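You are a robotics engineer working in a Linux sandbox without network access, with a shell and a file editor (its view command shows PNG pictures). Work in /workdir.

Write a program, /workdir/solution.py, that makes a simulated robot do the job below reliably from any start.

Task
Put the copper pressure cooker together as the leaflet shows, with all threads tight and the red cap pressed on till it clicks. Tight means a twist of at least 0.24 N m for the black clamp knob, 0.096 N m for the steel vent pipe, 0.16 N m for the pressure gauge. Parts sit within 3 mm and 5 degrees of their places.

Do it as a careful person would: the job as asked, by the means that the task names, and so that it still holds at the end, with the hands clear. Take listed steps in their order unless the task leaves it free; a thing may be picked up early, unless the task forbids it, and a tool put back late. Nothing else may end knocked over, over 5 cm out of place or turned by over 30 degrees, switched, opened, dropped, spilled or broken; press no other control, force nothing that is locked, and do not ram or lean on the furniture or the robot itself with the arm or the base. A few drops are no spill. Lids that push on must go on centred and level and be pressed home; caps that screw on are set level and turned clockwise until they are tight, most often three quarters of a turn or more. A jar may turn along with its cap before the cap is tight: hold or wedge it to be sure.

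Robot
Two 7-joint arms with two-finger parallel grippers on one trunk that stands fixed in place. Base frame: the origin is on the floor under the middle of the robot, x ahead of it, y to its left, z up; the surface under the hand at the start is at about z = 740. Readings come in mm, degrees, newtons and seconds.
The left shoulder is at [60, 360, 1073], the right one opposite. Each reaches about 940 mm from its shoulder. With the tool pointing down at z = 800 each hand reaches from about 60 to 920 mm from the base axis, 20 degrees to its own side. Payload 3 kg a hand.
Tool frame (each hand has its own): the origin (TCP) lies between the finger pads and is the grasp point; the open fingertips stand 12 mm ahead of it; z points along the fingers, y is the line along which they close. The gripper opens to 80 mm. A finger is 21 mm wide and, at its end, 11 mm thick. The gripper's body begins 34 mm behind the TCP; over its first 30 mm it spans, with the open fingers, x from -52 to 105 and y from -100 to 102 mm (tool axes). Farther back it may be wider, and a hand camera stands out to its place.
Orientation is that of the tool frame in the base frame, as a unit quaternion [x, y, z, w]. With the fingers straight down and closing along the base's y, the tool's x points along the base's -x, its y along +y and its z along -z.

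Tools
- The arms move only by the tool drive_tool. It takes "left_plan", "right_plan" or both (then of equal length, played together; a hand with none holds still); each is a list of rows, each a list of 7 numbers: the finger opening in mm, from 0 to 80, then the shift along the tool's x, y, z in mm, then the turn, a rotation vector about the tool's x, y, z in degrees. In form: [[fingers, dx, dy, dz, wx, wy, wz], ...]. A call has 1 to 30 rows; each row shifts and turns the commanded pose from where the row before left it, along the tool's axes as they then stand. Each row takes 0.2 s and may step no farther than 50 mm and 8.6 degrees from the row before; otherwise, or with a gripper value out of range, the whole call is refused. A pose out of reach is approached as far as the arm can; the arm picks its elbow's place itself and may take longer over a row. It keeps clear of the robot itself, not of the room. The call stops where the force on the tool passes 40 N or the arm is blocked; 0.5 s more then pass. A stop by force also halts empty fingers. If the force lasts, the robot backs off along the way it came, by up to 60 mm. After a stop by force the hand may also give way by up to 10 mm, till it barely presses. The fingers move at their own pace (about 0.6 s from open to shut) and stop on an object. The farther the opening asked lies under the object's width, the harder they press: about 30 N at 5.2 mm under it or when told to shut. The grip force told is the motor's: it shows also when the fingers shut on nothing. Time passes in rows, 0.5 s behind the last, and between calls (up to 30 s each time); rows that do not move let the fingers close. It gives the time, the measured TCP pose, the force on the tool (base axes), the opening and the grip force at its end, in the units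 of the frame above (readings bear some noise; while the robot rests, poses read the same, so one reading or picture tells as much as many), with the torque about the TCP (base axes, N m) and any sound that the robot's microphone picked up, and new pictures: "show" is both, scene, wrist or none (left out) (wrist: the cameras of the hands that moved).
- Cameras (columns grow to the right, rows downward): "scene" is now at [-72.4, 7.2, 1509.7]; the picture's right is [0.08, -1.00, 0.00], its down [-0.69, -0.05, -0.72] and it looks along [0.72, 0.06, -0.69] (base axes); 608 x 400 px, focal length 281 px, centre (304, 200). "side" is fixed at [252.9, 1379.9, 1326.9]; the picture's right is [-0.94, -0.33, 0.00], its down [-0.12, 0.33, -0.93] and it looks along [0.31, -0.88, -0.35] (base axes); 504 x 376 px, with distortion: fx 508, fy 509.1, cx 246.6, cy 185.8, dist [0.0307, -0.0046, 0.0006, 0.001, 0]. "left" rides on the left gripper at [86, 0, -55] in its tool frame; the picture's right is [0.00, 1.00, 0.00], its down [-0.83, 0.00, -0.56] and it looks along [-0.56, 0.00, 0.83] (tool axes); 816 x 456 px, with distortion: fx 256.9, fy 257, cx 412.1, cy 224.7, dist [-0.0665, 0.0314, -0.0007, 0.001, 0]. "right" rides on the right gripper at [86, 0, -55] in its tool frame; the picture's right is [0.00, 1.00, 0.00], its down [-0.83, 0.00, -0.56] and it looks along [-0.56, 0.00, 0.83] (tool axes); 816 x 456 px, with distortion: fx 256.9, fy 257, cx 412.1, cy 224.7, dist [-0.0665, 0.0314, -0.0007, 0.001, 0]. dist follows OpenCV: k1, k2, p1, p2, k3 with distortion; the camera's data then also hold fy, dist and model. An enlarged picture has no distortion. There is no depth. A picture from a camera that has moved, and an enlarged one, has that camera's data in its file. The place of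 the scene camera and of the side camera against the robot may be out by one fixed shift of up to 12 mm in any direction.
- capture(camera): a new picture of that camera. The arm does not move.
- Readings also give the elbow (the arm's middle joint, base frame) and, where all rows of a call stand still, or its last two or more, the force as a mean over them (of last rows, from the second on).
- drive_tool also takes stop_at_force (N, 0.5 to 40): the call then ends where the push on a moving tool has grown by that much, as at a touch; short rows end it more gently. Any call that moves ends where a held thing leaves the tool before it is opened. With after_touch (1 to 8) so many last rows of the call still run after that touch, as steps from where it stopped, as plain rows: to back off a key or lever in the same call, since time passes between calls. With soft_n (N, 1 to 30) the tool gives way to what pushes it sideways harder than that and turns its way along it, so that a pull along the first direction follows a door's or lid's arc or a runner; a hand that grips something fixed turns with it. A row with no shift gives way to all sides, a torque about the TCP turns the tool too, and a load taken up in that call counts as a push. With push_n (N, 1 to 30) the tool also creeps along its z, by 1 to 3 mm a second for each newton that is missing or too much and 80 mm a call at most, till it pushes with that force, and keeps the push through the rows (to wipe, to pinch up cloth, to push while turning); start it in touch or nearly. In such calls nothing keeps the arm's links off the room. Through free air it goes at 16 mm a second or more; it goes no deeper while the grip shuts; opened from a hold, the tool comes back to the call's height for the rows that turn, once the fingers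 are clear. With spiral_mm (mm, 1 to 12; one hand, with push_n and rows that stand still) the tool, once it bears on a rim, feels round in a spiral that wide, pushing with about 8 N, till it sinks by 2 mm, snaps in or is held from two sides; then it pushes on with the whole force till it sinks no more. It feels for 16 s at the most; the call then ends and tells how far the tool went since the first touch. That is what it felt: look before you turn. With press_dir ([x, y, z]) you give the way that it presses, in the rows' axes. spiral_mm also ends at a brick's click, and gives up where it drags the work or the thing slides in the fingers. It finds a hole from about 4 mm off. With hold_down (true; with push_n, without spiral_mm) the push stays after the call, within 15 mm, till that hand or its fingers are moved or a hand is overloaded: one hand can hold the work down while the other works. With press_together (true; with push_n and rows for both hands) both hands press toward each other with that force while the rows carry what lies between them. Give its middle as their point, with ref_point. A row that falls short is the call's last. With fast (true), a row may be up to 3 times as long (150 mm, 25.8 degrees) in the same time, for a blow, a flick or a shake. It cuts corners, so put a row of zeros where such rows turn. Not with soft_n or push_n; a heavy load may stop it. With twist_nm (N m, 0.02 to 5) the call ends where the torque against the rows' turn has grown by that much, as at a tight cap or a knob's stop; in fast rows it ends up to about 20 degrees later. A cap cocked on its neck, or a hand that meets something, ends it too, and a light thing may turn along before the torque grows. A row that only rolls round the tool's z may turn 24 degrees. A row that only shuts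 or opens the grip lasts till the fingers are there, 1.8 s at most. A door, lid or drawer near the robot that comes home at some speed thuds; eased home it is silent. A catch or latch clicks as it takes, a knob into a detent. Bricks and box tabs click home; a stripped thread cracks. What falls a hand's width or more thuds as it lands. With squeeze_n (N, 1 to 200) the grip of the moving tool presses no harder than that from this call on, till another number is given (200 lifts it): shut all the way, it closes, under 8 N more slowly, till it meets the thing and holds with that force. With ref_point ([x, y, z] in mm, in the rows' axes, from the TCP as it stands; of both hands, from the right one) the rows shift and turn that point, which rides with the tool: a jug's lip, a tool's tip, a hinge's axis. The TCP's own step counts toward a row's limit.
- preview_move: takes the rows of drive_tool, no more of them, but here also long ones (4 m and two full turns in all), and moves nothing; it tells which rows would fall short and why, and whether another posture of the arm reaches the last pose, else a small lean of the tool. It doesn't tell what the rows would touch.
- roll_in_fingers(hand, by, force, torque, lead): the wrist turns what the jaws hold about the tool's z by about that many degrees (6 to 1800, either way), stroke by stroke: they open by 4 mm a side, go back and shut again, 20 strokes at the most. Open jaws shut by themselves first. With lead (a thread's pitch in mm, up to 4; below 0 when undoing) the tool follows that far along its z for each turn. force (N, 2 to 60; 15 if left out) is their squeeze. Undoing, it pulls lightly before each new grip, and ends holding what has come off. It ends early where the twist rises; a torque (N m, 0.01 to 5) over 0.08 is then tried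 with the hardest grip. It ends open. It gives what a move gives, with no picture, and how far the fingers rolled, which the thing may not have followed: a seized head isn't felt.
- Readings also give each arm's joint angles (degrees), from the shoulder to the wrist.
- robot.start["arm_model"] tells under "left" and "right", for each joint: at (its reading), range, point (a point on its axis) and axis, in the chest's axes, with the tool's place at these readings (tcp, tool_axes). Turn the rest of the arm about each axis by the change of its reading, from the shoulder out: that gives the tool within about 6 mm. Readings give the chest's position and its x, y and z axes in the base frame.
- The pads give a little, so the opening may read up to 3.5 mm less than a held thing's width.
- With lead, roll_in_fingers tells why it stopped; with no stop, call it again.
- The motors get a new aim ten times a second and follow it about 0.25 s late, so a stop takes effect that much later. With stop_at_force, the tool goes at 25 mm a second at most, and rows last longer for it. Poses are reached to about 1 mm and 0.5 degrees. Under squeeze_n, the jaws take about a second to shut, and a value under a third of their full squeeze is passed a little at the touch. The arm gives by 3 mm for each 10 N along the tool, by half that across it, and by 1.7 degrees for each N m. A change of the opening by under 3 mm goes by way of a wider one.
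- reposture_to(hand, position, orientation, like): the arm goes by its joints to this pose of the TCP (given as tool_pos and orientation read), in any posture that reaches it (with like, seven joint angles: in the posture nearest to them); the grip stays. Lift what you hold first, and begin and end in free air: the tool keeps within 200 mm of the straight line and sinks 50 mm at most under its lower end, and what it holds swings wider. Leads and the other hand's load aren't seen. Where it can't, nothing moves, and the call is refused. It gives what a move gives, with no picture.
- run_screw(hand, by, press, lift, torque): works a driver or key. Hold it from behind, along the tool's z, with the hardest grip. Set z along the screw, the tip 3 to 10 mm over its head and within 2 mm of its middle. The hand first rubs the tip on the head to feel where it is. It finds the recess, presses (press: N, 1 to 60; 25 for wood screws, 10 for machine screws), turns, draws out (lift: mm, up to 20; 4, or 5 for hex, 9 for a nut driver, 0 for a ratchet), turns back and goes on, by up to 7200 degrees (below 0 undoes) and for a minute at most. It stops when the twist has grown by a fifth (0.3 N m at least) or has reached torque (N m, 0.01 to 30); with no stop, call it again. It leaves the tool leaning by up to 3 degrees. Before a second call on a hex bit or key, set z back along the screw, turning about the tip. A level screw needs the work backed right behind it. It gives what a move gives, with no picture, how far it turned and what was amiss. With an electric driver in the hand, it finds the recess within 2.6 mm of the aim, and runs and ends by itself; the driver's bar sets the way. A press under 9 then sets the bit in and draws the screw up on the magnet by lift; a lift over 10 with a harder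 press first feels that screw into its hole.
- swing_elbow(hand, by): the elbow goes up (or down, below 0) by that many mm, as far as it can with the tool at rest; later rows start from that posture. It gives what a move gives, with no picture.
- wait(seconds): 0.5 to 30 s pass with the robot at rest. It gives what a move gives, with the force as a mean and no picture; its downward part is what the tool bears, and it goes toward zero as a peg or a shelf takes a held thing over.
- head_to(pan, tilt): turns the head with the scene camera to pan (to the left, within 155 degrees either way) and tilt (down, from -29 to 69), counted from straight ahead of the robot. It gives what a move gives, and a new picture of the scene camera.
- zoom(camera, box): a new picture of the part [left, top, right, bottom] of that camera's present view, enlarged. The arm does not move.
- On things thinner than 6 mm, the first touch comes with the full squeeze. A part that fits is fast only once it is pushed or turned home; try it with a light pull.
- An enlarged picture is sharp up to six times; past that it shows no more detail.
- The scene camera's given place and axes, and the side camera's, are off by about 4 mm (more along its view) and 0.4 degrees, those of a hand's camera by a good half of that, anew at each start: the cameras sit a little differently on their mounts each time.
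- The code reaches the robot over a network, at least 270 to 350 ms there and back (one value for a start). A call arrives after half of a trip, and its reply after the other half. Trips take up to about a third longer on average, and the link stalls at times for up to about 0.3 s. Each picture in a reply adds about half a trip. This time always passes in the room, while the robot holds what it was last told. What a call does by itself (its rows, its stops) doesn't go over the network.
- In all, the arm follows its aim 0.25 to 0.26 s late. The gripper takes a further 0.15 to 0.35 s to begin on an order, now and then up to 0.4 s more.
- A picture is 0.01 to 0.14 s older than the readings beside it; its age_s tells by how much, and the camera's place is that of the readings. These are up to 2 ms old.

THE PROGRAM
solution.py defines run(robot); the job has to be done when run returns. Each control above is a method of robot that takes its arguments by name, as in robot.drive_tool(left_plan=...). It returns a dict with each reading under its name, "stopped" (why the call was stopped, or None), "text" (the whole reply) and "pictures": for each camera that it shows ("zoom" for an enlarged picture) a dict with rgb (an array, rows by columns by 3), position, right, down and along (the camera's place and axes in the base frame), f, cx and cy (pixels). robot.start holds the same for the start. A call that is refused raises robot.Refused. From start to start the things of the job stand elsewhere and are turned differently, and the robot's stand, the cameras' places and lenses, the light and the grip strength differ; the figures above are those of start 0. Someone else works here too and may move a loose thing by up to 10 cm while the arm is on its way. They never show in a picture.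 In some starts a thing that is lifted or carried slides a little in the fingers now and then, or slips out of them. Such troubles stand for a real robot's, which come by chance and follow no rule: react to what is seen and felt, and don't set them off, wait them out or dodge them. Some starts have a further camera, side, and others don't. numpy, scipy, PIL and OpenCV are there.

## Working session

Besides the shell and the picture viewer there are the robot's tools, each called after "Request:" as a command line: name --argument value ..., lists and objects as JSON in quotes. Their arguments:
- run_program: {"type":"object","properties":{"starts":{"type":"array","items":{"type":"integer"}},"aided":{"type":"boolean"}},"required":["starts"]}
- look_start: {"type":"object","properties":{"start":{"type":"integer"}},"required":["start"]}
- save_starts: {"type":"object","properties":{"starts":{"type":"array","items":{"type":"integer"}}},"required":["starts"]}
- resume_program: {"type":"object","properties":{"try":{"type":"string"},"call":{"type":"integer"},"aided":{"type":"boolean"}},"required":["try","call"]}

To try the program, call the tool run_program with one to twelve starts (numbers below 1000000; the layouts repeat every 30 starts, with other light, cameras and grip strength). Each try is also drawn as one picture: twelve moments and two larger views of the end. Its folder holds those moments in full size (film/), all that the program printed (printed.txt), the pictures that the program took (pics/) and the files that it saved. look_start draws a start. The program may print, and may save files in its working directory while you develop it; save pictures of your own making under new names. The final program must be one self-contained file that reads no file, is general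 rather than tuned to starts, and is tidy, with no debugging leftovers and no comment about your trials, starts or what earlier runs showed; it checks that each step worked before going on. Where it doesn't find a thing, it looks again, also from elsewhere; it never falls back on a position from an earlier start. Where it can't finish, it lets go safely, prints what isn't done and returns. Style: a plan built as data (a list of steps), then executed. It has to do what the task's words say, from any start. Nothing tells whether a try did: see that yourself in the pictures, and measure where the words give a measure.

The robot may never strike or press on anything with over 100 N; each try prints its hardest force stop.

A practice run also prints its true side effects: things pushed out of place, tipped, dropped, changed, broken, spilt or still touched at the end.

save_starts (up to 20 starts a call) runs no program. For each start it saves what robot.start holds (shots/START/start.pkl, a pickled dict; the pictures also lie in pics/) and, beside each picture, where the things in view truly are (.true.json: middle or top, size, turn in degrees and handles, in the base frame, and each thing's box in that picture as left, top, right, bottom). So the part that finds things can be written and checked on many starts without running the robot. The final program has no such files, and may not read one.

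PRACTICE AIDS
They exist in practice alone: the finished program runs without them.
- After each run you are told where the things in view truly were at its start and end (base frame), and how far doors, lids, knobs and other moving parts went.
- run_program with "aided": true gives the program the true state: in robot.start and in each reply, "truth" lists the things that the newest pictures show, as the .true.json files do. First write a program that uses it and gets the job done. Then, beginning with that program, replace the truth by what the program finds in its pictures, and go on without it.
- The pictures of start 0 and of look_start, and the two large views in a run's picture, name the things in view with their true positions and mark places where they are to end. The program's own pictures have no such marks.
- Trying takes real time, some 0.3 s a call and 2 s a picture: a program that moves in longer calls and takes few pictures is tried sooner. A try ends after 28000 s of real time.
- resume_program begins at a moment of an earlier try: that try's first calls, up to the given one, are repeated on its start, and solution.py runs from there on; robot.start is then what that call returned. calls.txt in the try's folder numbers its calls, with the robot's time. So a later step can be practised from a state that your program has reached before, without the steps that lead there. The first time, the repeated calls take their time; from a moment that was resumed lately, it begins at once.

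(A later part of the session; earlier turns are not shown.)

```bash
cd /workdir && grep -h -E "id \[" runs/0{27,29,30}_start*/log.txt | grep -v nothing | sed -E 's/.*\] (first |second |vent )?(knob|pipe|cap|gauge|weight) \[.* s([0-9.]+) tone ([0-9.]+).*/\2 \3 \4/' | sort | awk '{a[$1]=a[$1]" "$2} END{for(k in a) print k, a[k]}'; ls runs/030_start33/*id_vent*
```

```text
[884s  c412
[518s  c210 c236
[45s  c27
[2089s  c979
[1855s  c840
[1639s  c757
[1498s  c706 c706
[1348s  c616 c616
[990s  c393 c432
[2109s  c970
[1454s  c659 c659 c691
[653s  c260 c262
[437s  c172 c174
[2001s  c935 c935
[1410s  c637
[1408s  c588
[1880s  c853 c883 c885 c885
[1878s  c815
[1664s  c744
[1373s  c536 c668
[2134s  c997
[2070s  c960
[2068s  c968
[1770s  c814
[1768s  c857
[1620s  c760 c760
[1583s  c748
[1433s  c678 c678
pipe  0.36 0.40 0.40 0.42 0.42 0.47 0.47 0.47 0.48 0.49 0.49 0.49 0.50 0.50 0.51 0.51 0.51 0.52 0.53 0.53 0.53 0.54 0.54 0.54 0.55 0.55 0.56 0.56 0.58 0.58 0.59 0.59 0.61 0.62 0.71 0.72 0.73
[923s  c417
[566s  c219
[416s  c161
[1396s  c658
[1032s  c466
[886s  c379 c379 c380
[736s  c267 c313
[522s  c212 c212
[47s  c28
[1352s  c638
[1136s  c522
[699s  c291
[485s  c197 c197
[1456s  c626 c668 c668
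[946s  c425
[655s  c232
[589s  c241 c241 c260
[441s  c170 c180
[439s  c178
[1703s  c794
[1412s  c648 c648
[1269s  c564
[1055s  c463
[761s  c341
[759s  c334
[609s  c254
[545s  c251
[1666s  c780
[1516s  c699 c699
[1375s  c630 c630
[1159s  c515
[1225s  c532 c553 c553 c556
[1009s  c451
[715s  c323
[1986s  c894 c894
[1772s  c824
[1622s  c762
[1479s  c695 c695
[1115s  c503
[971s  c429
[969s  c409
[680s  c297
[678s  c274
[1726s  c825
[1078s  c480
[925s  c399
[784s  c332
[568s  c233
[1689s  c806
[1539s  c732 c732
[1248s  c554
[1034s  c463
[524s  c213
[51s  c27 c28
[49s  c27
[383s  c158
[1645s  c748 c748
[1354s  c631 c631
[1140s  c501
[487s  c193 c193
[2051s  c931 c931
[1815s  c850 c850
[1308s  c586
[948s  c416
[800s  c334
[3683s  c1647
[1921s  c840
[1705s  c794
[1273s  c580 c580
[904s  c397
[547s  c227
[3132s  c1343
[1520s  c699
[1518s  c693 c693
[1377s  c629
[1227s  c553
[1163s  c518 c528
[2138s  c986
[1988s  c913
[1840s  c868 c868
[1838s  c850 c860
[1483s  c671 c689 c689 c708 c708
[973s  c426
[823s  c351 c359
[682s  c309 c309
[466s  c189
[2028s  c892 c892
[1728s  c807 c807
[786s  c337
[2855s  c1282
[1543s  c727 c727
[742s  c271 c312 c318
[526s  c218
[2304s  c1035
[2163s  c999
[2097s  c971
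[1863s  c808
[1647s  c766
[1206s  c548 c559
[846s  c372
[1312s  c584
[661s  c285
[659s  c296
[445s  c180
[1566s  c619 c712 c727
[1416s  c674 c674
[1059s  c470
[1061s  c456
[765s  c338 c349
[549s  c211
[1522s  c694 c694
[1229s  c558 c558
[871s  c376
[721s  c304
[719s  c333
[1842s  c868
[825s  c352
[684s  c316
[2032s  c940
[1591s  c742 c747
[1439s  c592 c661 c679
[1298s  c550 c597
[1084s  c487
[790s  c351
[640s  c275
[638s  c268
[1902s  c859
[1695s  c796
[1188s  c532
[1254s  c551
[1190s  c541 c541
[1040s  c461
[744s  c325
[530s  c214
[1651s  c754 c754
[1501s  c672
[1210s  c545 c549
[1208s  c539
weight  0.70 0.71 0.74 0.75 0.76 0.76 0.77 0.78 0.78 0.78 0.79 0.79 0.79 0.80 0.80 0.80 0.80 0.81 0.82 0.82 0.82 0.83 0.84 0.84 0.84 0.84 0.84 0.84 0.85 0.85 0.85 0.86 0.86 0.86 0.86 0.87 0.88 0.88 0.89 0.89 0.89
[848s  c365
[700s  c252 c252
[493s  c192
[1821s  c837
[1605s  c748 c758
[1464s  c689
[1314s  c613 c613
knob  0.46 0.49 0.49 0.52 0.52 0.52 0.55 0.55 0.56 0.56 0.56 0.57 0.58 0.58 0.59 0.61 0.63 0.63 0.64 0.64 0.65 0.66 0.66 0.66 0.67 0.67 0.67 0.68 0.68 0.68 0.69 0.69 0.69 0.69 0.69 0.69 0.70 0.70 0.70 0.70 0.70 0.71 0.71 0.71 0.71 0.71 0.71 0.72 0.72 0.72 0.72 0.72 0.73 0.73 0.73 0.74 0.75 0.75 0.76 0.76 0.77 0.77 0.78 0.79 0.79 0.79 0.81 0.81 0.81 0.81 0.82 0.82 0.82 0.83 0.83 0.83 0.84 0.84 0.84 0.89
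[597s  c239
[1709s  c753 c753 c798
[1420s  c665 c665
[1418s  c661 c661
[767s  c313
[617s  c260
[553s  c230
[1890s  c872
[1674s  c777 c777
[1524s  c708 c719
[1167s  c520
[1233s  c552 c552
[873s  c359
[723s  c319 c320
[366s  c162
[2294s  c1066
[1994s  c860 c860
[1630s  c781 c781
[1487s  c682 c684 c684
[1123s  c531
[977s  c436
[827s  c344
[1443s  c568
[792s  c339 c341
[642s  c271
[576s  c243
[1547s  c715
[896s  c332
[2308s  c1039
[1146s  c495 c500 c520 c520
[852s  c376
[495s  c209
[1757s  c839
[1466s  c617 c617 c687
[806s  c336
[451s  c174
[1572s  c731
[1281s  c564 c564
[771s  c316 c330 c353
[1171s  c519
[1021s  c406
[1169s  c536
[511s  c207 c207
[370s  c164
[1846s  c872
[1632s  c741
[1489s  c676 c692
[690s  c279
[1802s  c781 c781
[1736s  c811 c811
[1445s  c660
[1090s  c492
[578s  c237 c237 c262
[430s  c177
[428s  c166
[1699s  c760
[1549s  c716 c716
[1194s  c539
[898s  c371 c393
[750s  c321 c344
[2169s  c937 c937
[1655s  c783
[1364s  c584
[704s  c303 c311
[497s  c201
[2566s  c1158
[1611s  c744 c744 c771
[1609s  c729 c772
[1470s  c691 c692
[1468s  c654 c697
[1104s  c492
[958s  c416
[1715s  c740 c789
[623s  c265 c276
[1678s  c737
[1530s  c709
[1023s  c421
[727s  c334
[513s  c208
[40s  c27
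[2084s  c975
[1848s  c867
[1343s  c607
[476s  c195
[1738s  c798
[1597s  c746 c746
[1092s  c500
[796s  c329 c342
[646s  c256 c258 c279
[432s  c172 c182
[1910s  c884
[1908s  c866 c866 c879 c879
[1553s  c735
[1403s  c645 c645
[602s  c259
[1873s  c861 c861
[1657s  c740 c740
[1002s  c365
[499s  c209
[1613s  c732
[1472s  c680 c680
[1322s  c620 c620
[812s  c352
[669s  c286
[1576s  c732 c732
[1426s  c612
[1069s  c472
[916s  c399
[775s  c330
[561s  c217 c231
[1532s  c681
[1389s  c652
[1175s  c540
[1241s  c549
[1025s  c380 c467
[881s  c368 c385
[879s  c395
[515s  c231
[42s  c27 c27 c27 c27 c27 c27
[1852s  c869
[1129s  c509
[985s  c430
[835s  c356
[480s  c189 c190 c197
[478s  c210
[1806s  c848
[1449s  c687
[1094s  c517
[798s  c350
[650s  c230
[648s  c299
[584s  c266
[434s  c176 c179
[293s  c98
[1050s  c424
[1264s  c553 c560
[604s  c253 c255 c282
[538s  c221 c222
[1875s  c849
[1659s  c740
[1509s  c595
[1368s  c664
[1154s  c523 c548
[1004s  c451
[710s  c315
[1765s  c810
[1474s  c677
[1108s  c495 c499
[1110s  c483 c499
[964s  c429 c438
[814s  c364
[307s  c115
[1935s  c846 c846
[1721s  c821
[1073s  c469
[1287s  c535
[920s  c395
[918s  c412
[1684s  c784 c787 c787
[1177s  c523
[1027s  c464
[44s  c27 c27 c27 c27 c27
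[2090s  c926 c926
[1854s  c857 c870
[1640s  c720 c720 c763
[1497s  c704 c704
[1347s  c626
[696s  c307 c307
[482s  c225
[332s  c115
[1810s  c852
[1808s  c844
[1744s  c816 c816
[1453s  c680
[1303s  c601
[436s  c178
[1052s  c475
[756s  c339
[606s  c260 c260 c279
[542s  c216 c220 c220 c237
[249s  c77
[1513s  c712
[1372s  c617
[1222s  c534
[2133s  c982 c983
[1983s  c909
[1767s  c827
[1617s  c731 c736
[1476s  c612
[1326s  c602
[966s  c409
[816s  c347 c351 c376
[459s  c212
[2237s  c968
[2023s  c915
[1937s  c892
[1582s  c757 c757
[1432s  c670 c670
[1291s  c572
[1075s  c481
[779s  c337
[565s  c246
[2493s  c1119 c1119
[1395s  c638
[1029s  c425
[1181s  c500
[521s  c214
[519s  c209
[46s  c27
[378s  c156
[1792s  c826
[1351s  c630
[1135s  c497
[841s  c348 c360
[698s  c324
[484s  c192 c214
[2112s  c991
[1962s  c843
[1812s  c817 c849
[590s  c261
[588s  c243
[440s  c169 c178
[1559s  c727 c727
[1409s  c647
[1268s  c584
[1054s  c440
gauge  0.55 0.60 0.62 0.62 0.62 0.64 0.64 0.67 0.67 0.67 0.68 0.68 0.70 0.71 0.71 0.72 0.72 0.72 0.72 0.73 0.73 0.73 0.73 0.73 0.73 0.74 0.74 0.74 0.75 0.75 0.75 0.75 0.76 0.76 0.76 0.77 0.79
[760s  c332
[758s  c345
[544s  c219 c219
[1881s  c863 c867
[1665s  c776 c776 c798
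[1515s  c705 c705
[1158s  c514 c524
[1008s  c369
[714s  c329
[500s  c205
[2071s  c933
[1330s  c546
[1114s  c496 c499
[1328s  c613
[970s  c422 c458
[820s  c348 c353
[818s  c356
[677s  c278 c289
[2532s  c1092
[2239s  c1043
[1725s  c810
[1434s  c675
[1293s  c592
[1077s  c481
[417s  c190 c190
[1690s  c792
[1688s  c728 c728 c758 c758
[1540s  c725 c725
[1247s  c511 c567
[887s  c388 c401
[737s  c308 c329
[48s  c27 c27 c27 c27
[2094s  c965
[1858s  c843
[1644s  c761
[1203s  c535 c553
[2050s  c959
[1814s  c855 c855
[1600s  c754
[947s  c411
[592s  c237
[442s  c174
[1563s  c698 c713 c713
[1272s  c577
[612s  c243 c243
[546s  c247 c247
[1012s  c434
[866s  c355
[716s  c300 c309
[1773s  c833 c833
[1623s  c642 c758
[1116s  c487
[972s  c413
[681s  c280 c287
[1586s  c743
[1436s  c600
[1295s  c570 c570
[419s  c179
[1692s  c814 c814
[1542s  c711
[1249s  c547
[739s  c322
[52s  c27
[525s  c210
[1139s  c528
[1205s  c541
[1355s  c565
[845s  c371
[490s  c199 c199 c207
[488s  c190 c193 c193
[1816s  c821 c849
[1752s  c758 c758 c773 c773
[1602s  c718
[1461s  c630 c691 c691
[1459s  c685
[951s  c441
[660s  c273
[658s  c279
[594s  c247
[444s  c171 c193 c193
[2006s  c924
[1706s  c819
[1415s  c641
[614s  c241 c241
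[550s  c232
[548s  c221 c229 c229
[400s  c147
[1885s  c887
[1671s  c780 c780
[1521s  c692 c723 c723
[1519s  c704 c715
[1380s  c567 c655 c655
[1378s  c643 c643
[1164s  c525
[1014s  c445
[720s  c327
[363s  c136
[1775s  c798 c798
[1625s  c765 c765
[1484s  c643 c643 c672 c688
[1120s  c493 c499
[1334s  c648
[1588s  c750 c752
[1440s  c604 c641 c655 c655 c656
[1083s  c479
[928s  c407 c421
[787s  c335
[637s  c261 c261 c267
[573s  c233 c237
[423s  c181
[1694s  c756
[1253s  c558
[1037s  c490
[743s  c346
[2098s  c948 c948
[1650s  c768
[1500s  c714 c714
[1143s  c508 c515 c515
[1357s  c642
[847s  c352 c365
[492s  c192
[1820s  c825 c825
[1604s  c725
[1463s  c650 c693
[1313s  c590
[596s  c228 c255
[446s  c172
[1710s  c785 c798
[1708s  c798
[1276s  c572
[552s  c223 c232
[3426s  c1465
[2187s  c1020
[1673s  c733 c769
[1382s  c633
[1232s  c547
[506s  c192
[1843s  c843 c843
[1777s  c828
[1627s  c766
[1486s  c673
[1733s  c777 c777
[1442s  c664 c664
[932s  c411
[791s  c325
[425s  c165
[1039s  c386 c466
[531s  c227 c227
[1652s  c770
[1359s  c630 c630
[1211s  c537
[999s  c447
[1101s  c473 c499
[598s  c249
[1571s  c717 c717 c748
[1419s  c662 c669 c669
[1064s  c471
[620s  c256
[554s  c213
[1891s  c860 c860
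[1525s  c703
[1384s  c648
[1168s  c504 c516 c516
[510s  c209
[1845s  c838 c838
[1490s  c677
[1488s  c675
[828s  c341
[2035s  c912 c912
[1444s  c665
[1087s  c509
[643s  c295
[427s  c180
[1548s  c731 c731
[1193s  c533 c533 c536
[747s  c312 c319 c322
[533s  c214 c214 c219
[1870s  c884 c884
[1868s  c812
[2060s  c909
[2058s  c947 c949 c949
[1610s  c764 c764
[1317s  c511
[452s  c190
[1930s  c874
[1282s  c572 c572
[913s  c408
[772s  c317
[622s  c250
[1677s  c781 c781
[1527s  c677
[1847s  c865
[1783s  c822
[1633s  c774 c774
[1492s  c686 c703 c705
[1126s  c497 c501
[691s  c292
[689s  c267
[475s  c187 c205 c205
[1803s  c840 c842 c842
[1737s  c837
[1596s  c746
[936s  c425
[429s  c167
[1907s  c863
[1402s  c682
[1045s  c488
[1259s  c486 c549
[601s  c250 c250
[3409s  c1527
[498s  c194
[1826s  c841
[1612s  c727 c749 c749
[1471s  c608
[1105s  c485
[811s  c372
[454s  c154 c208
[1575s  c742 c742 c752
cap  0.52 0.57 0.57 0.63 0.68 0.69 0.70 0.75 0.78 0.79 0.79 0.80 0.80 0.80 0.82 0.82 0.82 0.82 0.83 0.83 0.83 0.83 0.84 0.84 0.84 0.84 0.85 0.85 0.85 0.86 0.86 0.86 0.92
[774s  c329
[624s  c265
[560s  c242
[558s  c229 c229
[2336s  c1055 c1055
[1679s  c665 c780
[1174s  c452
[1240s  c563 c563
[880s  c402
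[878s  c385
[728s  c324
[514s  c232
[41s  c27 c27 c27
[1849s  c866
[1635s  c759
[1494s  c664
[1128s  c501 c535
[834s  c375
[1805s  c815
[1741s  c841
[1739s  c801
[1450s  c658
[1448s  c676 c704
[1300s  c580
[938s  c421
[583s  c241 c245 c245
[1404s  c643
[1197s  c519
[753s  c341
[537s  c214
[3122s  c1403
[1660s  c794
[1510s  c630 c630
[1367s  c609
[1153s  c500 c517
[707s  c302
[2064s  c956
[1828s  c843 c843
[1614s  c776
[1107s  c503
[672s  c290
[456s  c176 c192
[2018s  c911 c930 c930
[1720s  c744
[1577s  c749
[776s  c288 c318
[626s  c260 c268
[562s  c232 c232
[1176s  c479
[1242s  c563
[1026s  c410 c437
[882s  c393 c397
[732s  c314 c325
[516s  c213
[43s  c27 c27 c27
[1853s  c839 c871
[1637s  c788 c788
[1496s  c709
[836s  c362
[481s  c214 c214
[1957s  c839 c901
[1452s  c657 c657
[1556s  c726 c726
[1199s  c543
[755s  c323 c337
[605s  c273
[541s  c223
[2824s  c1217
[1876s  c859 c863
[1512s  c697 c697
[1371s  c605
[711s  c305
[709s  c307
[2066s  c913 c929
[965s  c350
[2527s  c1136
[1429s  c634
[1288s  c569
[780s  c334 c340
[630s  c269 c270 c274
[628s  c254 c278
[1178s  c535
[1028s  c457
[1180s  c483
runs/030_start33/d0052_id_vent_pipe.jpg
runs/030_start33/d0726_id_vent_pipe.jpg
```

```bash
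cd /workdir; wc -l src/*.py; cat src/a_geometry.py src/b_solids.py src/c_vision.py
```

```text
  137 src/a_geometry.py
  202 src/b_solids.py
  187 src/c_vision.py
  227 src/d_arm.py
   95 src/e_camera.py
  198 src/f_parts.py
  148 src/g_cell.py
   90 src/h_plan_view.py
  212 src/i_scout.py
  126 src/j_planner.py
  299 src/k_fitter.py
   60 src/l_plan.py
 1981 total
"""Assembles the pressure cooker as its leaflet shows.

Every part has a small solid model that is fitted to the edges in the hand cameras' pictures, on the
table, in the fingers and at its place. Grasps are searched for reach and clearance. The job is the
list PLAN at the end of the file; each step is checked before the next one begins.

Units are mm, degrees, N and N m. A pose is a 4 x 4 matrix, in the base frame unless named otherwise.
"""
import contextlib
import functools
import itertools
import re
from dataclasses import dataclass

import cv2
import numpy as np
from scipy import ndimage
from scipy.spatial import cKDTree
from scipy.spatial.transform import Rotation


class Trouble(Exception):
    """Something did not go as planned."""


class Misplaced(Trouble):
    """A part is seen near its seat, but not on it."""


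# ---------------------------------------------------------------------------------------------
# Poses
# ---------------------------------------------------------------------------------------------

X, Y, Z = np.eye(3)


def unit(v):
    v = np.asarray(v, float)
    return v / np.maximum(np.linalg.norm(v, axis=-1, keepdims=True), 1e-9)


def frame(rotation=np.eye(3), position=(0, 0, 0)):
    pose = np.eye(4)
    pose[:3, :3], pose[:3, 3] = rotation, position
    return pose


def shift(*offset):
    return frame(position=np.ravel(offset))


def turn(vector, about=(0, 0, 0)):
    """The turn by a rotation vector about a point."""
    rotation = Rotation.from_rotvec(np.asarray(vector, float), degrees=True).as_matrix()
    return frame(rotation, about - rotation @ np.asarray(about, float))


def turn_of(pose):
    return Rotation.from_matrix(pose[..., :3, :3]).as_rotvec(degrees=True)


def inverse(pose):
    return np.linalg.inv(pose)


def place_of(pose):
    return pose[..., :3, 3].copy()


def axis_of(pose):
    return pose[..., :3, 2].copy()


def carry(pose, points):
    """Points moved by a pose, or by each of a stack of poses."""
    points = np.asarray(points, float)
    moved = points.reshape(-1, 3) @ np.swapaxes(pose[..., :3, :3], -1, -2) + pose[..., None, :3, 3]
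    return moved.reshape(pose.shape[:-2] + points.shape)


def angle_between(a, b):
    return np.degrees(np.arccos(np.clip(np.sum(unit(a) * unit(b), axis=-1), -1, 1)))


def swing(a, b, about=(0, 0, 0)):
    """The least turn that takes direction a to direction b."""
    normal = np.cross(a, b)
    if np.linalg.norm(normal) < 1e-6:
        normal = np.cross(a, X if abs(unit(a)[0]) < 0.9 else Y)
    return turn(unit(normal) * angle_between(a, b), about)


def wrap(angle, period=360.0):
    return (angle + period / 2) % period - period / 2


def heading(v):
    return np.degrees(np.arctan2(v[..., 1], v[..., 0]))


def toward(angle):
    angle = np.radians(angle)
    return np.stack([np.cos(angle), np.sin(angle), np.zeros_like(angle)], axis=-1)


def flat_distance(a, b):
    return np.linalg.norm((np.asarray(a) - b)[..., :2], axis=-1)


def steps_up_to(end, count):
    """At least so many even steps from zero to the end, zero left out."""
    count = max(int(np.ceil(count - 1e-6)), 1)
    return end * np.arange(1, count + 1) / count


def standing(position, yaw=0.0):
    return shift(position) @ turn(Z * yaw)


def raised(pose, height):
    return shift(0, 0, height) @ pose


def tilt_of(pose):
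    return angle_between(axis_of(pose), Z)


def levelled(pose):
    return swing(axis_of(pose), Z, place_of(pose)) @ pose


FINGERS_DOWN = turn(Y * 180)


def hand_pose(position, yaw=0.0, lean=0.0):
    """Fingers down, the camera behind them as seen along yaw; lean tips the fingers away from it."""
    return standing(position, yaw) @ turn(-Y * lean) @ FINGERS_DOWN


# ---------------------------------------------------------------------------------------------
# Solids: their outlines as a camera sees them, what they hide, and how far points are from them
# ---------------------------------------------------------------------------------------------

def polygon_distance(corners, points):
    """Distance of plane points from a closed polygon, negative inside."""
    start = corners[:, None]
    side = np.roll(corners, -1, axis=0)[:, None] - start
    offset = points[None] - start
    along = np.clip((offset * side).sum(-1) / (side * side).sum(-1), 0, 1)
    distance = np.linalg.norm(offset - along[..., None] * side, axis=-1).min(axis=0)
    straddles = (offset[..., 1] >= 0) != (offset[..., 1] >= side[..., 1])
    left = (side[..., 0] * offset[..., 1] - side[..., 1] * offset[..., 0]) * side[..., 1] > 0
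    return np.where((straddles & left).sum(axis=0) % 2, -distance, distance)


class Lathe:
    """A turned solid. The profile of (radius, height) runs anticlockwise; creases are its sharp corners."""

    def __init__(self, profile, creases=(), at=(0, 0)):
        self.profile, self.creases = np.array(profile, float), set(creases)
        self.centre = np.array([*at, 0.0])
        self.sides = np.roll(self.profile, -1, axis=0) - self.profile
        self.normals = unit(self.sides[:, ::-1] * [1, -1])
        radius = self.profile[:, 0].max()
        self.box = self.centre + [[-radius, -radius, self.profile[:, 1].min()], [radius, radius, self.profile[:, 1].max()]]

    def outline(self, eye, spacing):
        """Points of the edges that face the eye, with their directions and outward normals."""
        eye = eye - self.centre
        found = []
        for i, (radius, height) in enumerate(self.profile):
            before, after = self.normals[i - 1], self.normals[i]
            if radius > 0:
                out = toward(np.linspace(0, 360, int(np.clip(6.3 * radius / spacing, 14, 240)), endpoint=False))
                seen = [n[0] * (out @ eye - radius) + n[1] * (eye[2] - height) > 0 for n in (before, after)]
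                convex = before[0] * after[1] - before[1] * after[0] > 0
                out = out[(seen[0] != seen[1]) & convex | seen[0] & seen[1] & (i in self.creases)]
                normal = unit(before + after)
                found.append((out * radius + Z * height, np.cross(Z, out), out * normal[0] + Z * normal[1]))
            length = np.linalg.norm(self.sides[i])
            if after[0] > 0.2 and length > 1.5:
                cosine = (radius - after[1] * (eye[2] - height) / after[0]) / max(np.hypot(*eye[:2]), 1e-6)
                if abs(cosine) < 1:
                    count = int(np.ceil(length / spacing))
                    r, z = (self.profile[i] + np.outer((np.arange(count) + 0.5) / count, self.sides[i])).T
                    for out in toward(heading(eye) + np.degrees(np.arccos(cosine)) * np.array([1, -1])):
                        found.append((np.outer(r, out) + np.outer(z, Z),
                                      np.tile(unit(out * self.sides[i, 0] + Z * self.sides[i, 1]), (count, 1)),
                                      np.tile(out * after[0] + Z * after[1], (count, 1))))
        points, directions, normals = map(np.concatenate, zip(*found))
        return points + self.centre, directions, normals

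    def hides(self, points, eye):
        start, ray = (points - self.centre)[None], (eye - points)[None]
        (r, z), (dr, dz) = self.profile.T[..., None], self.sides.T[..., None]
        dz = np.where(np.abs(dz) < 0.01, 0.01, dz)
        r_start, r_ray = r + dr / dz * (start[..., 2] - z), dr / dz * ray[..., 2]
        a = (ray[..., :2] ** 2).sum(-1) - r_ray ** 2
        b = (start[..., :2] * ray[..., :2]).sum(-1) - r_start * r_ray
        c = (start[..., :2] ** 2).sum(-1) - r_start ** 2
        square = b * b - a * c
        hidden = np.zeros(len(points), bool)
        for sign in (1, -1):
            t = (-b + sign * np.sqrt(square.clip(0))) / np.where(np.abs(a) < 1e-9, 1e-9, a)
            along = (start[..., 2] + t * ray[..., 2] - z) / dz
            hidden |= ((square > 0) & (t > 0) & (t < 1) & (along >= 0) & (along <= 1)).any(axis=0)
        return hidden

    def distance(self, points):
        points = points - self.centre
        return polygon_distance(self.profile, np.c_[np.hypot(points[:, 0], points[:, 1]) + 1e-6, points[:, 2]])

    def surface(self, spacing):
        rings = []
        for corner, side in zip(self.profile, self.sides):
            count = int(np.ceil(np.linalg.norm(side) / spacing))
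            for r, z in corner + np.outer(np.arange(count) / count, side):
                if r > 0:
                    rings.append(toward(np.linspace(0, 360, max(8, int(6.3 * r / spacing)), endpoint=False)) * r + Z * z)
        return np.concatenate(rings) + self.centre


class Prism:
    """A plane polygon, anticlockwise, drawn out from one height to another."""

    def __init__(self, corners, bottom, top, creases=True):
        self.corners, self.levels, self.creases = np.array(corners, float), (bottom, top), creases
        self.sides = np.roll(self.corners, -1, axis=0) - self.corners
        self.normals = np.c_[unit(self.sides[:, ::-1] * [1, -1]), np.zeros(len(self.sides))]
        self.box = np.array([[*self.corners.min(axis=0), bottom], [*self.corners.max(axis=0), top]])

    def rim(self, spacing):
        """Points round the polygon, with the number of the side that each lies on."""
        counts = np.ceil(np.linalg.norm(self.sides, axis=1) / spacing).astype(int)
        side = np.repeat(np.arange(len(counts)), counts)
        along = np.concatenate([(np.arange(count) + 0.5) / count for count in counts])
        return np.c_[self.corners[side] + self.sides[side] * along[:, None], np.zeros(len(side))], side

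    def outline(self, eye, spacing):
        rim, side = self.rim(spacing)
        wall_seen = ((eye[:2] - self.corners) * self.normals[:, :2]).sum(-1) > 0
        found = []
        for level, up in zip(self.levels, (-1, 1)):
            end_seen = up * (eye[2] - level) > 0
            keep = (wall_seen[side] != end_seen) | wall_seen[side] & end_seen & self.creases
            normals = self.normals[side[keep]]
            found.append((rim[keep] + Z * level, np.cross(Z, normals), unit(normals + up * Z)))
        count = int(np.ceil(np.ptp(self.levels) / spacing))
        heights = self.levels[0] + np.ptp(self.levels) * (np.arange(count) + 0.5) / count
        for i in np.flatnonzero(wall_seen != np.roll(wall_seen, 1)):
            if np.cross(self.normals[i - 1], self.normals[i])[2] > 0:
                found.append((np.c_[np.tile(self.corners[i], (count, 1)), heights], np.tile(Z, (count, 1)),
                              np.tile(unit(self.normals[i - 1] + self.normals[i]), (count, 1))))
        return tuple(map(np.concatenate, zip(*found)))

    def hides(self, points, eye):
        ray = eye - points
        offset, side = self.corners[:, None] - points[None, :, :2], self.sides[:, None]
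        cross = ray[:, 0] * side[..., 1] - ray[:, 1] * side[..., 0]
        cross = np.where(np.abs(cross) < 1e-9, 1e-9, cross)
        t = (offset[..., 0] * side[..., 1] - offset[..., 1] * side[..., 0]) / cross
        along = (offset[..., 0] * ray[:, 1] - offset[..., 1] * ray[:, 0]) / cross
        height = points[:, 2] + t * ray[:, 2]
        hidden = ((t > 0) & (t < 1) & (along >= 0) & (along <= 1)
                  & (height > self.levels[0]) & (height < self.levels[1])).any(axis=0)
        for level in self.levels:
            t = (level - points[:, 2]) / np.where(np.abs(ray[:, 2]) < 1e-9, 1e-9, ray[:, 2])
            hidden |= (t > 0) & (t < 1) & (polygon_distance(self.corners, (points + t[:, None] * ray)[:, :2]) < 0)
        return hidden

    def distance(self, points):
        beside = polygon_distance(self.corners, points[:, :2])
        beyond = np.maximum(self.levels[0] - points[:, 2], points[:, 2] - self.levels[1])
        return np.hypot(beside.clip(0), beyond.clip(0)) + np.maximum(beside, beyond).clip(None, 0)

    def surface(self, spacing):
        rim, _ = self.rim(spacing)
        rim = np.r_[rim, np.c_[self.corners, np.zeros(len(self.corners))]]
        walls = [rim + Z * z for z in np.linspace(*self.levels, int(np.ceil(np.ptp(self.levels) / spacing)) + 1)]
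        grid = np.stack(np.meshgrid(*[np.arange(lo + spacing / 2, hi, spacing) for lo, hi in self.box.T[:2]]), -1).reshape(-1, 2)
        grid = grid[polygon_distance(self.corners, grid) < 0]
        return np.concatenate(walls + [np.c_[grid, np.full(len(grid), z)] for z in self.levels])


def block(xs, ys, zs, creases=True):
    (x0, x1), (y0, y1) = sorted(xs), sorted(ys)
    return Prism([(x0, y0), (x1, y0), (x1, y1), (x0, y1)], *zs, creases)


def cylinder(radius, bottom, top, at=(0, 0), creases=()):
    return Lathe([(0, bottom), (radius, bottom), (radius, top), (0, top)], creases, at)


class Shape:
    """A rigid set of solids. Unseen ones take up room but have no edges to go by."""

    def __init__(self, *solids, unseen=()):
        self.seen, self.solids = solids, (*solids, *unseen)
        corners = np.concatenate([solid.box for solid in self.solids])
        self.box = np.array([corners.min(axis=0), corners.max(axis=0)])
        self.middle, self.size = self.box.mean(axis=0), np.linalg.norm(np.ptp(self.box, axis=0))

    def outline(self, eye, spacing, framed):
        """The visible edge points with their directions and normals, all in the shape's own frame."""
        edges = [np.concatenate(kind) for kind in zip(*(solid.outline(eye, spacing) for solid in self.seen))]
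        points, directions, normals = np.array(edges)[:, framed(edges[0])]
        outside = points + 0.25 * normals
        visible = ~self.hides(outside, eye)
        if len(self.solids) > 1:
            visible &= self.distance(outside, within=1) > 0
        return points[visible], directions[visible], normals[visible]

    def hides(self, points, eye):
        hidden = np.zeros(len(points), bool)
        ray = eye - points
        ray = np.where(np.abs(ray) < 1e-9, 1e-9, ray)
        for solid in self.solids:
            ends = (solid.box[:, None] - points) / ray
            near = ~hidden & (ends.min(axis=0).max(axis=1).clip(0) <= ends.max(axis=0).min(axis=1).clip(None, 1))
            if near.any():
                hidden[near] = solid.hides(points[near], eye)
        return hidden

    def distance(self, points, within):
        """Signed distances of points from the shape, cut off at within."""
        distance = np.full(len(points), float(within))
        for solid in self.solids:
            near = ((points > solid.box[0] - within) & (points < solid.box[1] + within)).all(axis=1)
            if near.any():
                distance[near] = np.minimum(distance[near], solid.distance(points[near]))
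        return distance

    def surface(self, spacing):
        return np.concatenate([solid.surface(spacing) for solid in self.solids])

    def skin(self, spacing):
        """The points of the surface that are not inside another solid."""
        points = self.surface(spacing)
        return points[self.distance(points, 1) > -0.5]


# ---------------------------------------------------------------------------------------------
# Pictures, and fitting shapes to their edges
# ---------------------------------------------------------------------------------------------

LOGARITHMS = np.log(np.arange(256, dtype=np.float32) + 20)
TONES_OF_COLOURS = np.array([[1 / 3, 1 / 3, 1 / 3], [2, -2, 0], [0, 2, -2]], np.float32)


def grain_of(tones, blur):
    """Per pixel, how clearly an edge runs there and in which way, as a vector of twice its angle."""
    across, down = (cv2.Sobel(tones, cv2.CV_32F, *order) * (blur / 8) for order in ((1, 0), (0, 1)))
    xx, yy, xy = (np.einsum("ijk,ijk->ij", a, b) for a, b in ((across, across), (down, down), (across, down)))
    grain = np.stack([xx - yy, 2 * xy], axis=-1) / (xx + yy + 0.03 ** 2)[..., None]
    return cv2.GaussianBlur(grain, (0, 0), 0.6 * blur)


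def half_octave(blur):
    return 2 ** (round(2 * np.log2(blur)) / 2)


class View:
    """A picture with the poses of its camera and hand, and the things that stood before the lens."""

    def __init__(self, picture, camera, tool=None, blinds=()):
        self.picture, self.camera, self.tool, self.blinds = picture, camera, tool, list(blinds)
        self.rgb, self.eye = picture["rgb"], place_of(camera)
        self.focal = np.array([picture["f"], picture.get("fy", picture["f"])])
        self.centre = np.array([picture["cx"], picture["cy"]]) - 0.5
        self.distortion = picture.get("dist", np.zeros(5))

    def seen_from_tool(self):
        """The same view with all its poses in the frame of the tool."""
        back = inverse(self.tool)
        return View(self.picture, back @ self.camera, np.eye(4), [(shape, back @ pose) for shape, pose in self.blinds])

    def project(self, points):
        local = self.camera[:3, :3].T @ (points - self.eye).reshape(-1, 3).T
        x, y = (local[:2] / local[2].clip(1e-3)).clip(-3, 3)
        if np.any(self.distortion):
            k1, k2, p1, p2, k3 = self.distortion
            square = x * x + y * y
            gain = 1 + square * (k1 + square * (k2 + square * k3))
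            x, y = x * gain + 2 * p1 * x * y + p2 * (square + 2 * x * x), y * gain + 2 * p2 * x * y + p1 * (square + 2 * y * y)
        return np.stack([x * self.focal[0] + self.centre[0], y * self.focal[1] + self.centre[1]], -1).reshape(*points.shape[:-1], 2)

    def pixel_size(self, points):
        return ((points - self.eye) @ axis_of(self.camera)).clip(1e-3) / self.focal[0]

    def frames(self, points, margin=3):
        pixels = self.project(points)
        return ((pixels > margin) & (pixels < np.array(self.rgb.shape[1::-1]) - 1 - margin)).all(axis=-1)

    def sees(self, points, others=()):
        seen = self.frames(points)
        for shape, pose in (*self.blinds, *others):
            if seen.any():
                back = inverse(pose)
                seen[seen] = ~shape.hides(carry(back, points[seen]), carry(back, self.eye))
        return seen

    @functools.lru_cache(12)
    def tones(self, blur):
        """The picture as log brightness and two log colour ratios, which shade changes little."""
        return cv2.GaussianBlur(cv2.transform(LOGARITHMS[self.rgb], TONES_OF_COLOURS), (0, 0), blur)

    @functools.lru_cache(4)
    def grain(self, blur):
        return np.pad(grain_of(self.tones(0.6 * blur), blur)[3:-3, 3:-3], ((3, 3), (3, 3), (0, 0)))

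    def sample(self, image, points):
        pixels = self.project(points).astype(np.float32)
        flat = pixels.reshape(-1, 2)
        flat = np.resize(flat, (-(-len(flat) // 1024), 1024, 2))
        values = cv2.remap(image, flat, None, cv2.INTER_LINEAR, borderMode=cv2.BORDER_REPLICATE)
        return values.reshape(-1, *image.shape[2:])[:pixels.size // 2].reshape(*pixels.shape[:-1], *image.shape[2:])

    def edges_near(self, points, directions, reach):
        """For each point of an outline: the way across it, how far along that an edge lies, and its weight."""
        across = unit(np.cross(points - self.eye, directions))
        pixel = self.pixel_size(points)
        step = np.maximum(reach / 8, 0.45 * pixel)
        steps = np.arange(-9, 10)
        probes = (points[:, None, None] + (step[:, None] * steps)[..., None, None] * across[:, None, None]
                  + (step[:, None] * [-2, 0, 2])[:, None, :, None] * directions[:, None, None])
        profile = self.sample(self.tones(half_octave(max(0.8 * np.median(step / pixel), 0.7))), probes).mean(axis=2)
        slope = np.linalg.norm(profile[:, 2:] - profile[:, :-2], axis=-1)
        before, peak, after = slope[:, :-2], slope[:, 1:-1], slope[:, 2:]
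        weight = peak ** 2 / (peak ** 2 + 0.06 ** 2)
        merit = ((peak > before) & (peak >= after)) * np.sqrt(peak) * weight * np.exp(-(steps[2:-2] / 7.0) ** 2)
        best = (np.arange(len(points)), merit.argmax(axis=1))
        fraction = 0.5 * (after - before)[best] / np.maximum((2 * peak - before - after)[best], 1e-6)
        return across, (steps[2:-2][best[1]] + fraction.clip(-0.5, 0.5)) * step, weight[best] * (merit[best] > 0)

    def match(self, points, directions, offsets, blur):
        """How well an outline lies on edges after each of these shifts; blur is in mm."""
        run = unit(self.project(points + 0.1 * directions) - self.project(points))
        wanted = np.c_[run[:, 1] ** 2 - run[:, 0] ** 2, -2 * run[:, 0] * run[:, 1]]
        grain = self.grain(half_octave(max(blur / np.median(self.pixel_size(points)), 1)))
        return np.concatenate([self.sample(grain, points + batch[:, None]).reshape(len(batch), -1) @ wanted.ravel()
                               for batch in np.array_split(offsets, len(offsets) // 1500 + 1)]) / len(points)

    def outline(self, shape, pose, others=(), spacing=None):
        """The points of a shape's edges that this picture shows, with their directions."""
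        pixel = np.linalg.norm(carry(pose, shape.middle) - self.eye) / self.focal[0]
        spacing = spacing or np.clip(shape.size / 45, 2 * pixel, 12 * pixel)
        points, directions, normals = shape.outline(carry(inverse(pose), self.eye), spacing,
                                                    lambda edge: self.frames(carry(pose, edge)))
        seen = self.sees(carry(pose, points + 0.3 * normals), others)
        points, directions = carry(pose, points[seen]), directions[seen] @ pose[:3, :3].T
        _, distinct = np.unique(np.floor(self.project(points) * pixel / (0.6 * spacing)) @ [1, 4096], return_index=True)
        return points[distinct], directions[distinct]


def align(outline, views, pose, centre, leeway, reaches):
    """Moves a pose till its outline lies on the views' edges.

    The leeway tells by how much the first guess may be off, along and about the base axes; each reach
    is one round that looks so far for edges. Gives the pose and the share of the outline that has an edge.
    """
    stiffness = 1 / np.array(leeway, float) ** 2
    total, support = np.zeros(6), 0.0
    for reach in reaches:
        rows, offsets, weights, blurs = [], [], [], []
        for view in views:
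            points, directions = outline(view, pose)
            if len(points) > 5:
                across, offset, weight = view.edges_near(points, directions, reach)
                rows.append(np.c_[across, np.radians(np.cross(points - centre, across))])
                offsets.append(offset)
                weights.append(weight)
                blurs.append(np.hypot(0.12, 0.5 * view.pixel_size(points)))
        if not rows:
            return pose, 0.0
        rows, offsets, weights, blurs = map(np.concatenate, (rows, offsets, weights, blurs))
        change = np.zeros(6)
        for width in (0.7, 0.5, 0.35, 0.25, 0.25):
            scale = np.maximum(blurs, width * reach)
            trust = weights / (1 + ((offsets - rows @ change) / scale) ** 2) ** 2 / (4 * scale ** 2)
            change = np.linalg.solve(rows.T @ (trust[:, None] * rows) + np.diag(stiffness),
                                     rows.T @ (trust * offsets) - stiffness * total)
        support = float(np.mean(weights * (np.abs(offsets - rows @ change) < 2.2 * blurs)))
        pose = shift(change[:3]) @ turn(change[3:], centre) @ pose
        centre, total = centre + change[:3], total + change
    return pose, support


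def reaches_from(first):
    return [*np.geomspace(first, 0.6, int(np.ceil(np.log(max(first, 0.7) / 0.6) / np.log(1.45))) + 1), 0.6]


def fit(shape, pose, views, leeway, reach=3.0, others=()):
    """The pose of a shape that suits the views best, and the share of its outline that they confirm."""
    return align(lambda view, now: view.outline(shape, now, others), views, pose,
                 carry(pose, shape.middle), leeway, reaches_from(reach))


def best_matches(shape, guesses, views, offsets, others=(), blur=1.1):
    """The guessed poses, each after the shift that suits the views best, the best of them first."""
    rated = []
    for pose in guesses:
        scores = np.zeros(len(offsets))
        for view in views:
            points, directions = view.outline(shape, pose, others, spacing=shape.size / 30)
            if len(points) > 5:
                scores += view.match(points, directions, offsets, blur)
        rated.append((scores.max(), shift(offsets[scores.argmax()]) @ pose))
    return [pose for _, pose in sorted(rated, key=lambda item: -item[0])]


def locate(shape, guesses, views, offsets, leeway, others=()):
    """Fits a shape that is probably at the first of the guesses, but may be off by one of the offsets."""
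    near = fit(shape, guesses[0], views, leeway, 2.5, others)
    match = best_matches(shape, guesses, views, offsets, others)[0]
    if np.abs(carry(match, shape.box) - carry(near[0], shape.box)).max() < 2 and near[1] > 0.5:
        return near
    far = fit(shape, match, views, leeway, 2.5, others)
    return far if far[1] > near[1] + 0.06 else near


def lattice(*steps):
    return np.stack(np.meshgrid(*steps, indexing="ij"), axis=-1).reshape(-1, len(steps)).astype(float)


def spread(half, step):
    return np.arange(-round(half / step), round(half / step) + 1) * step
```

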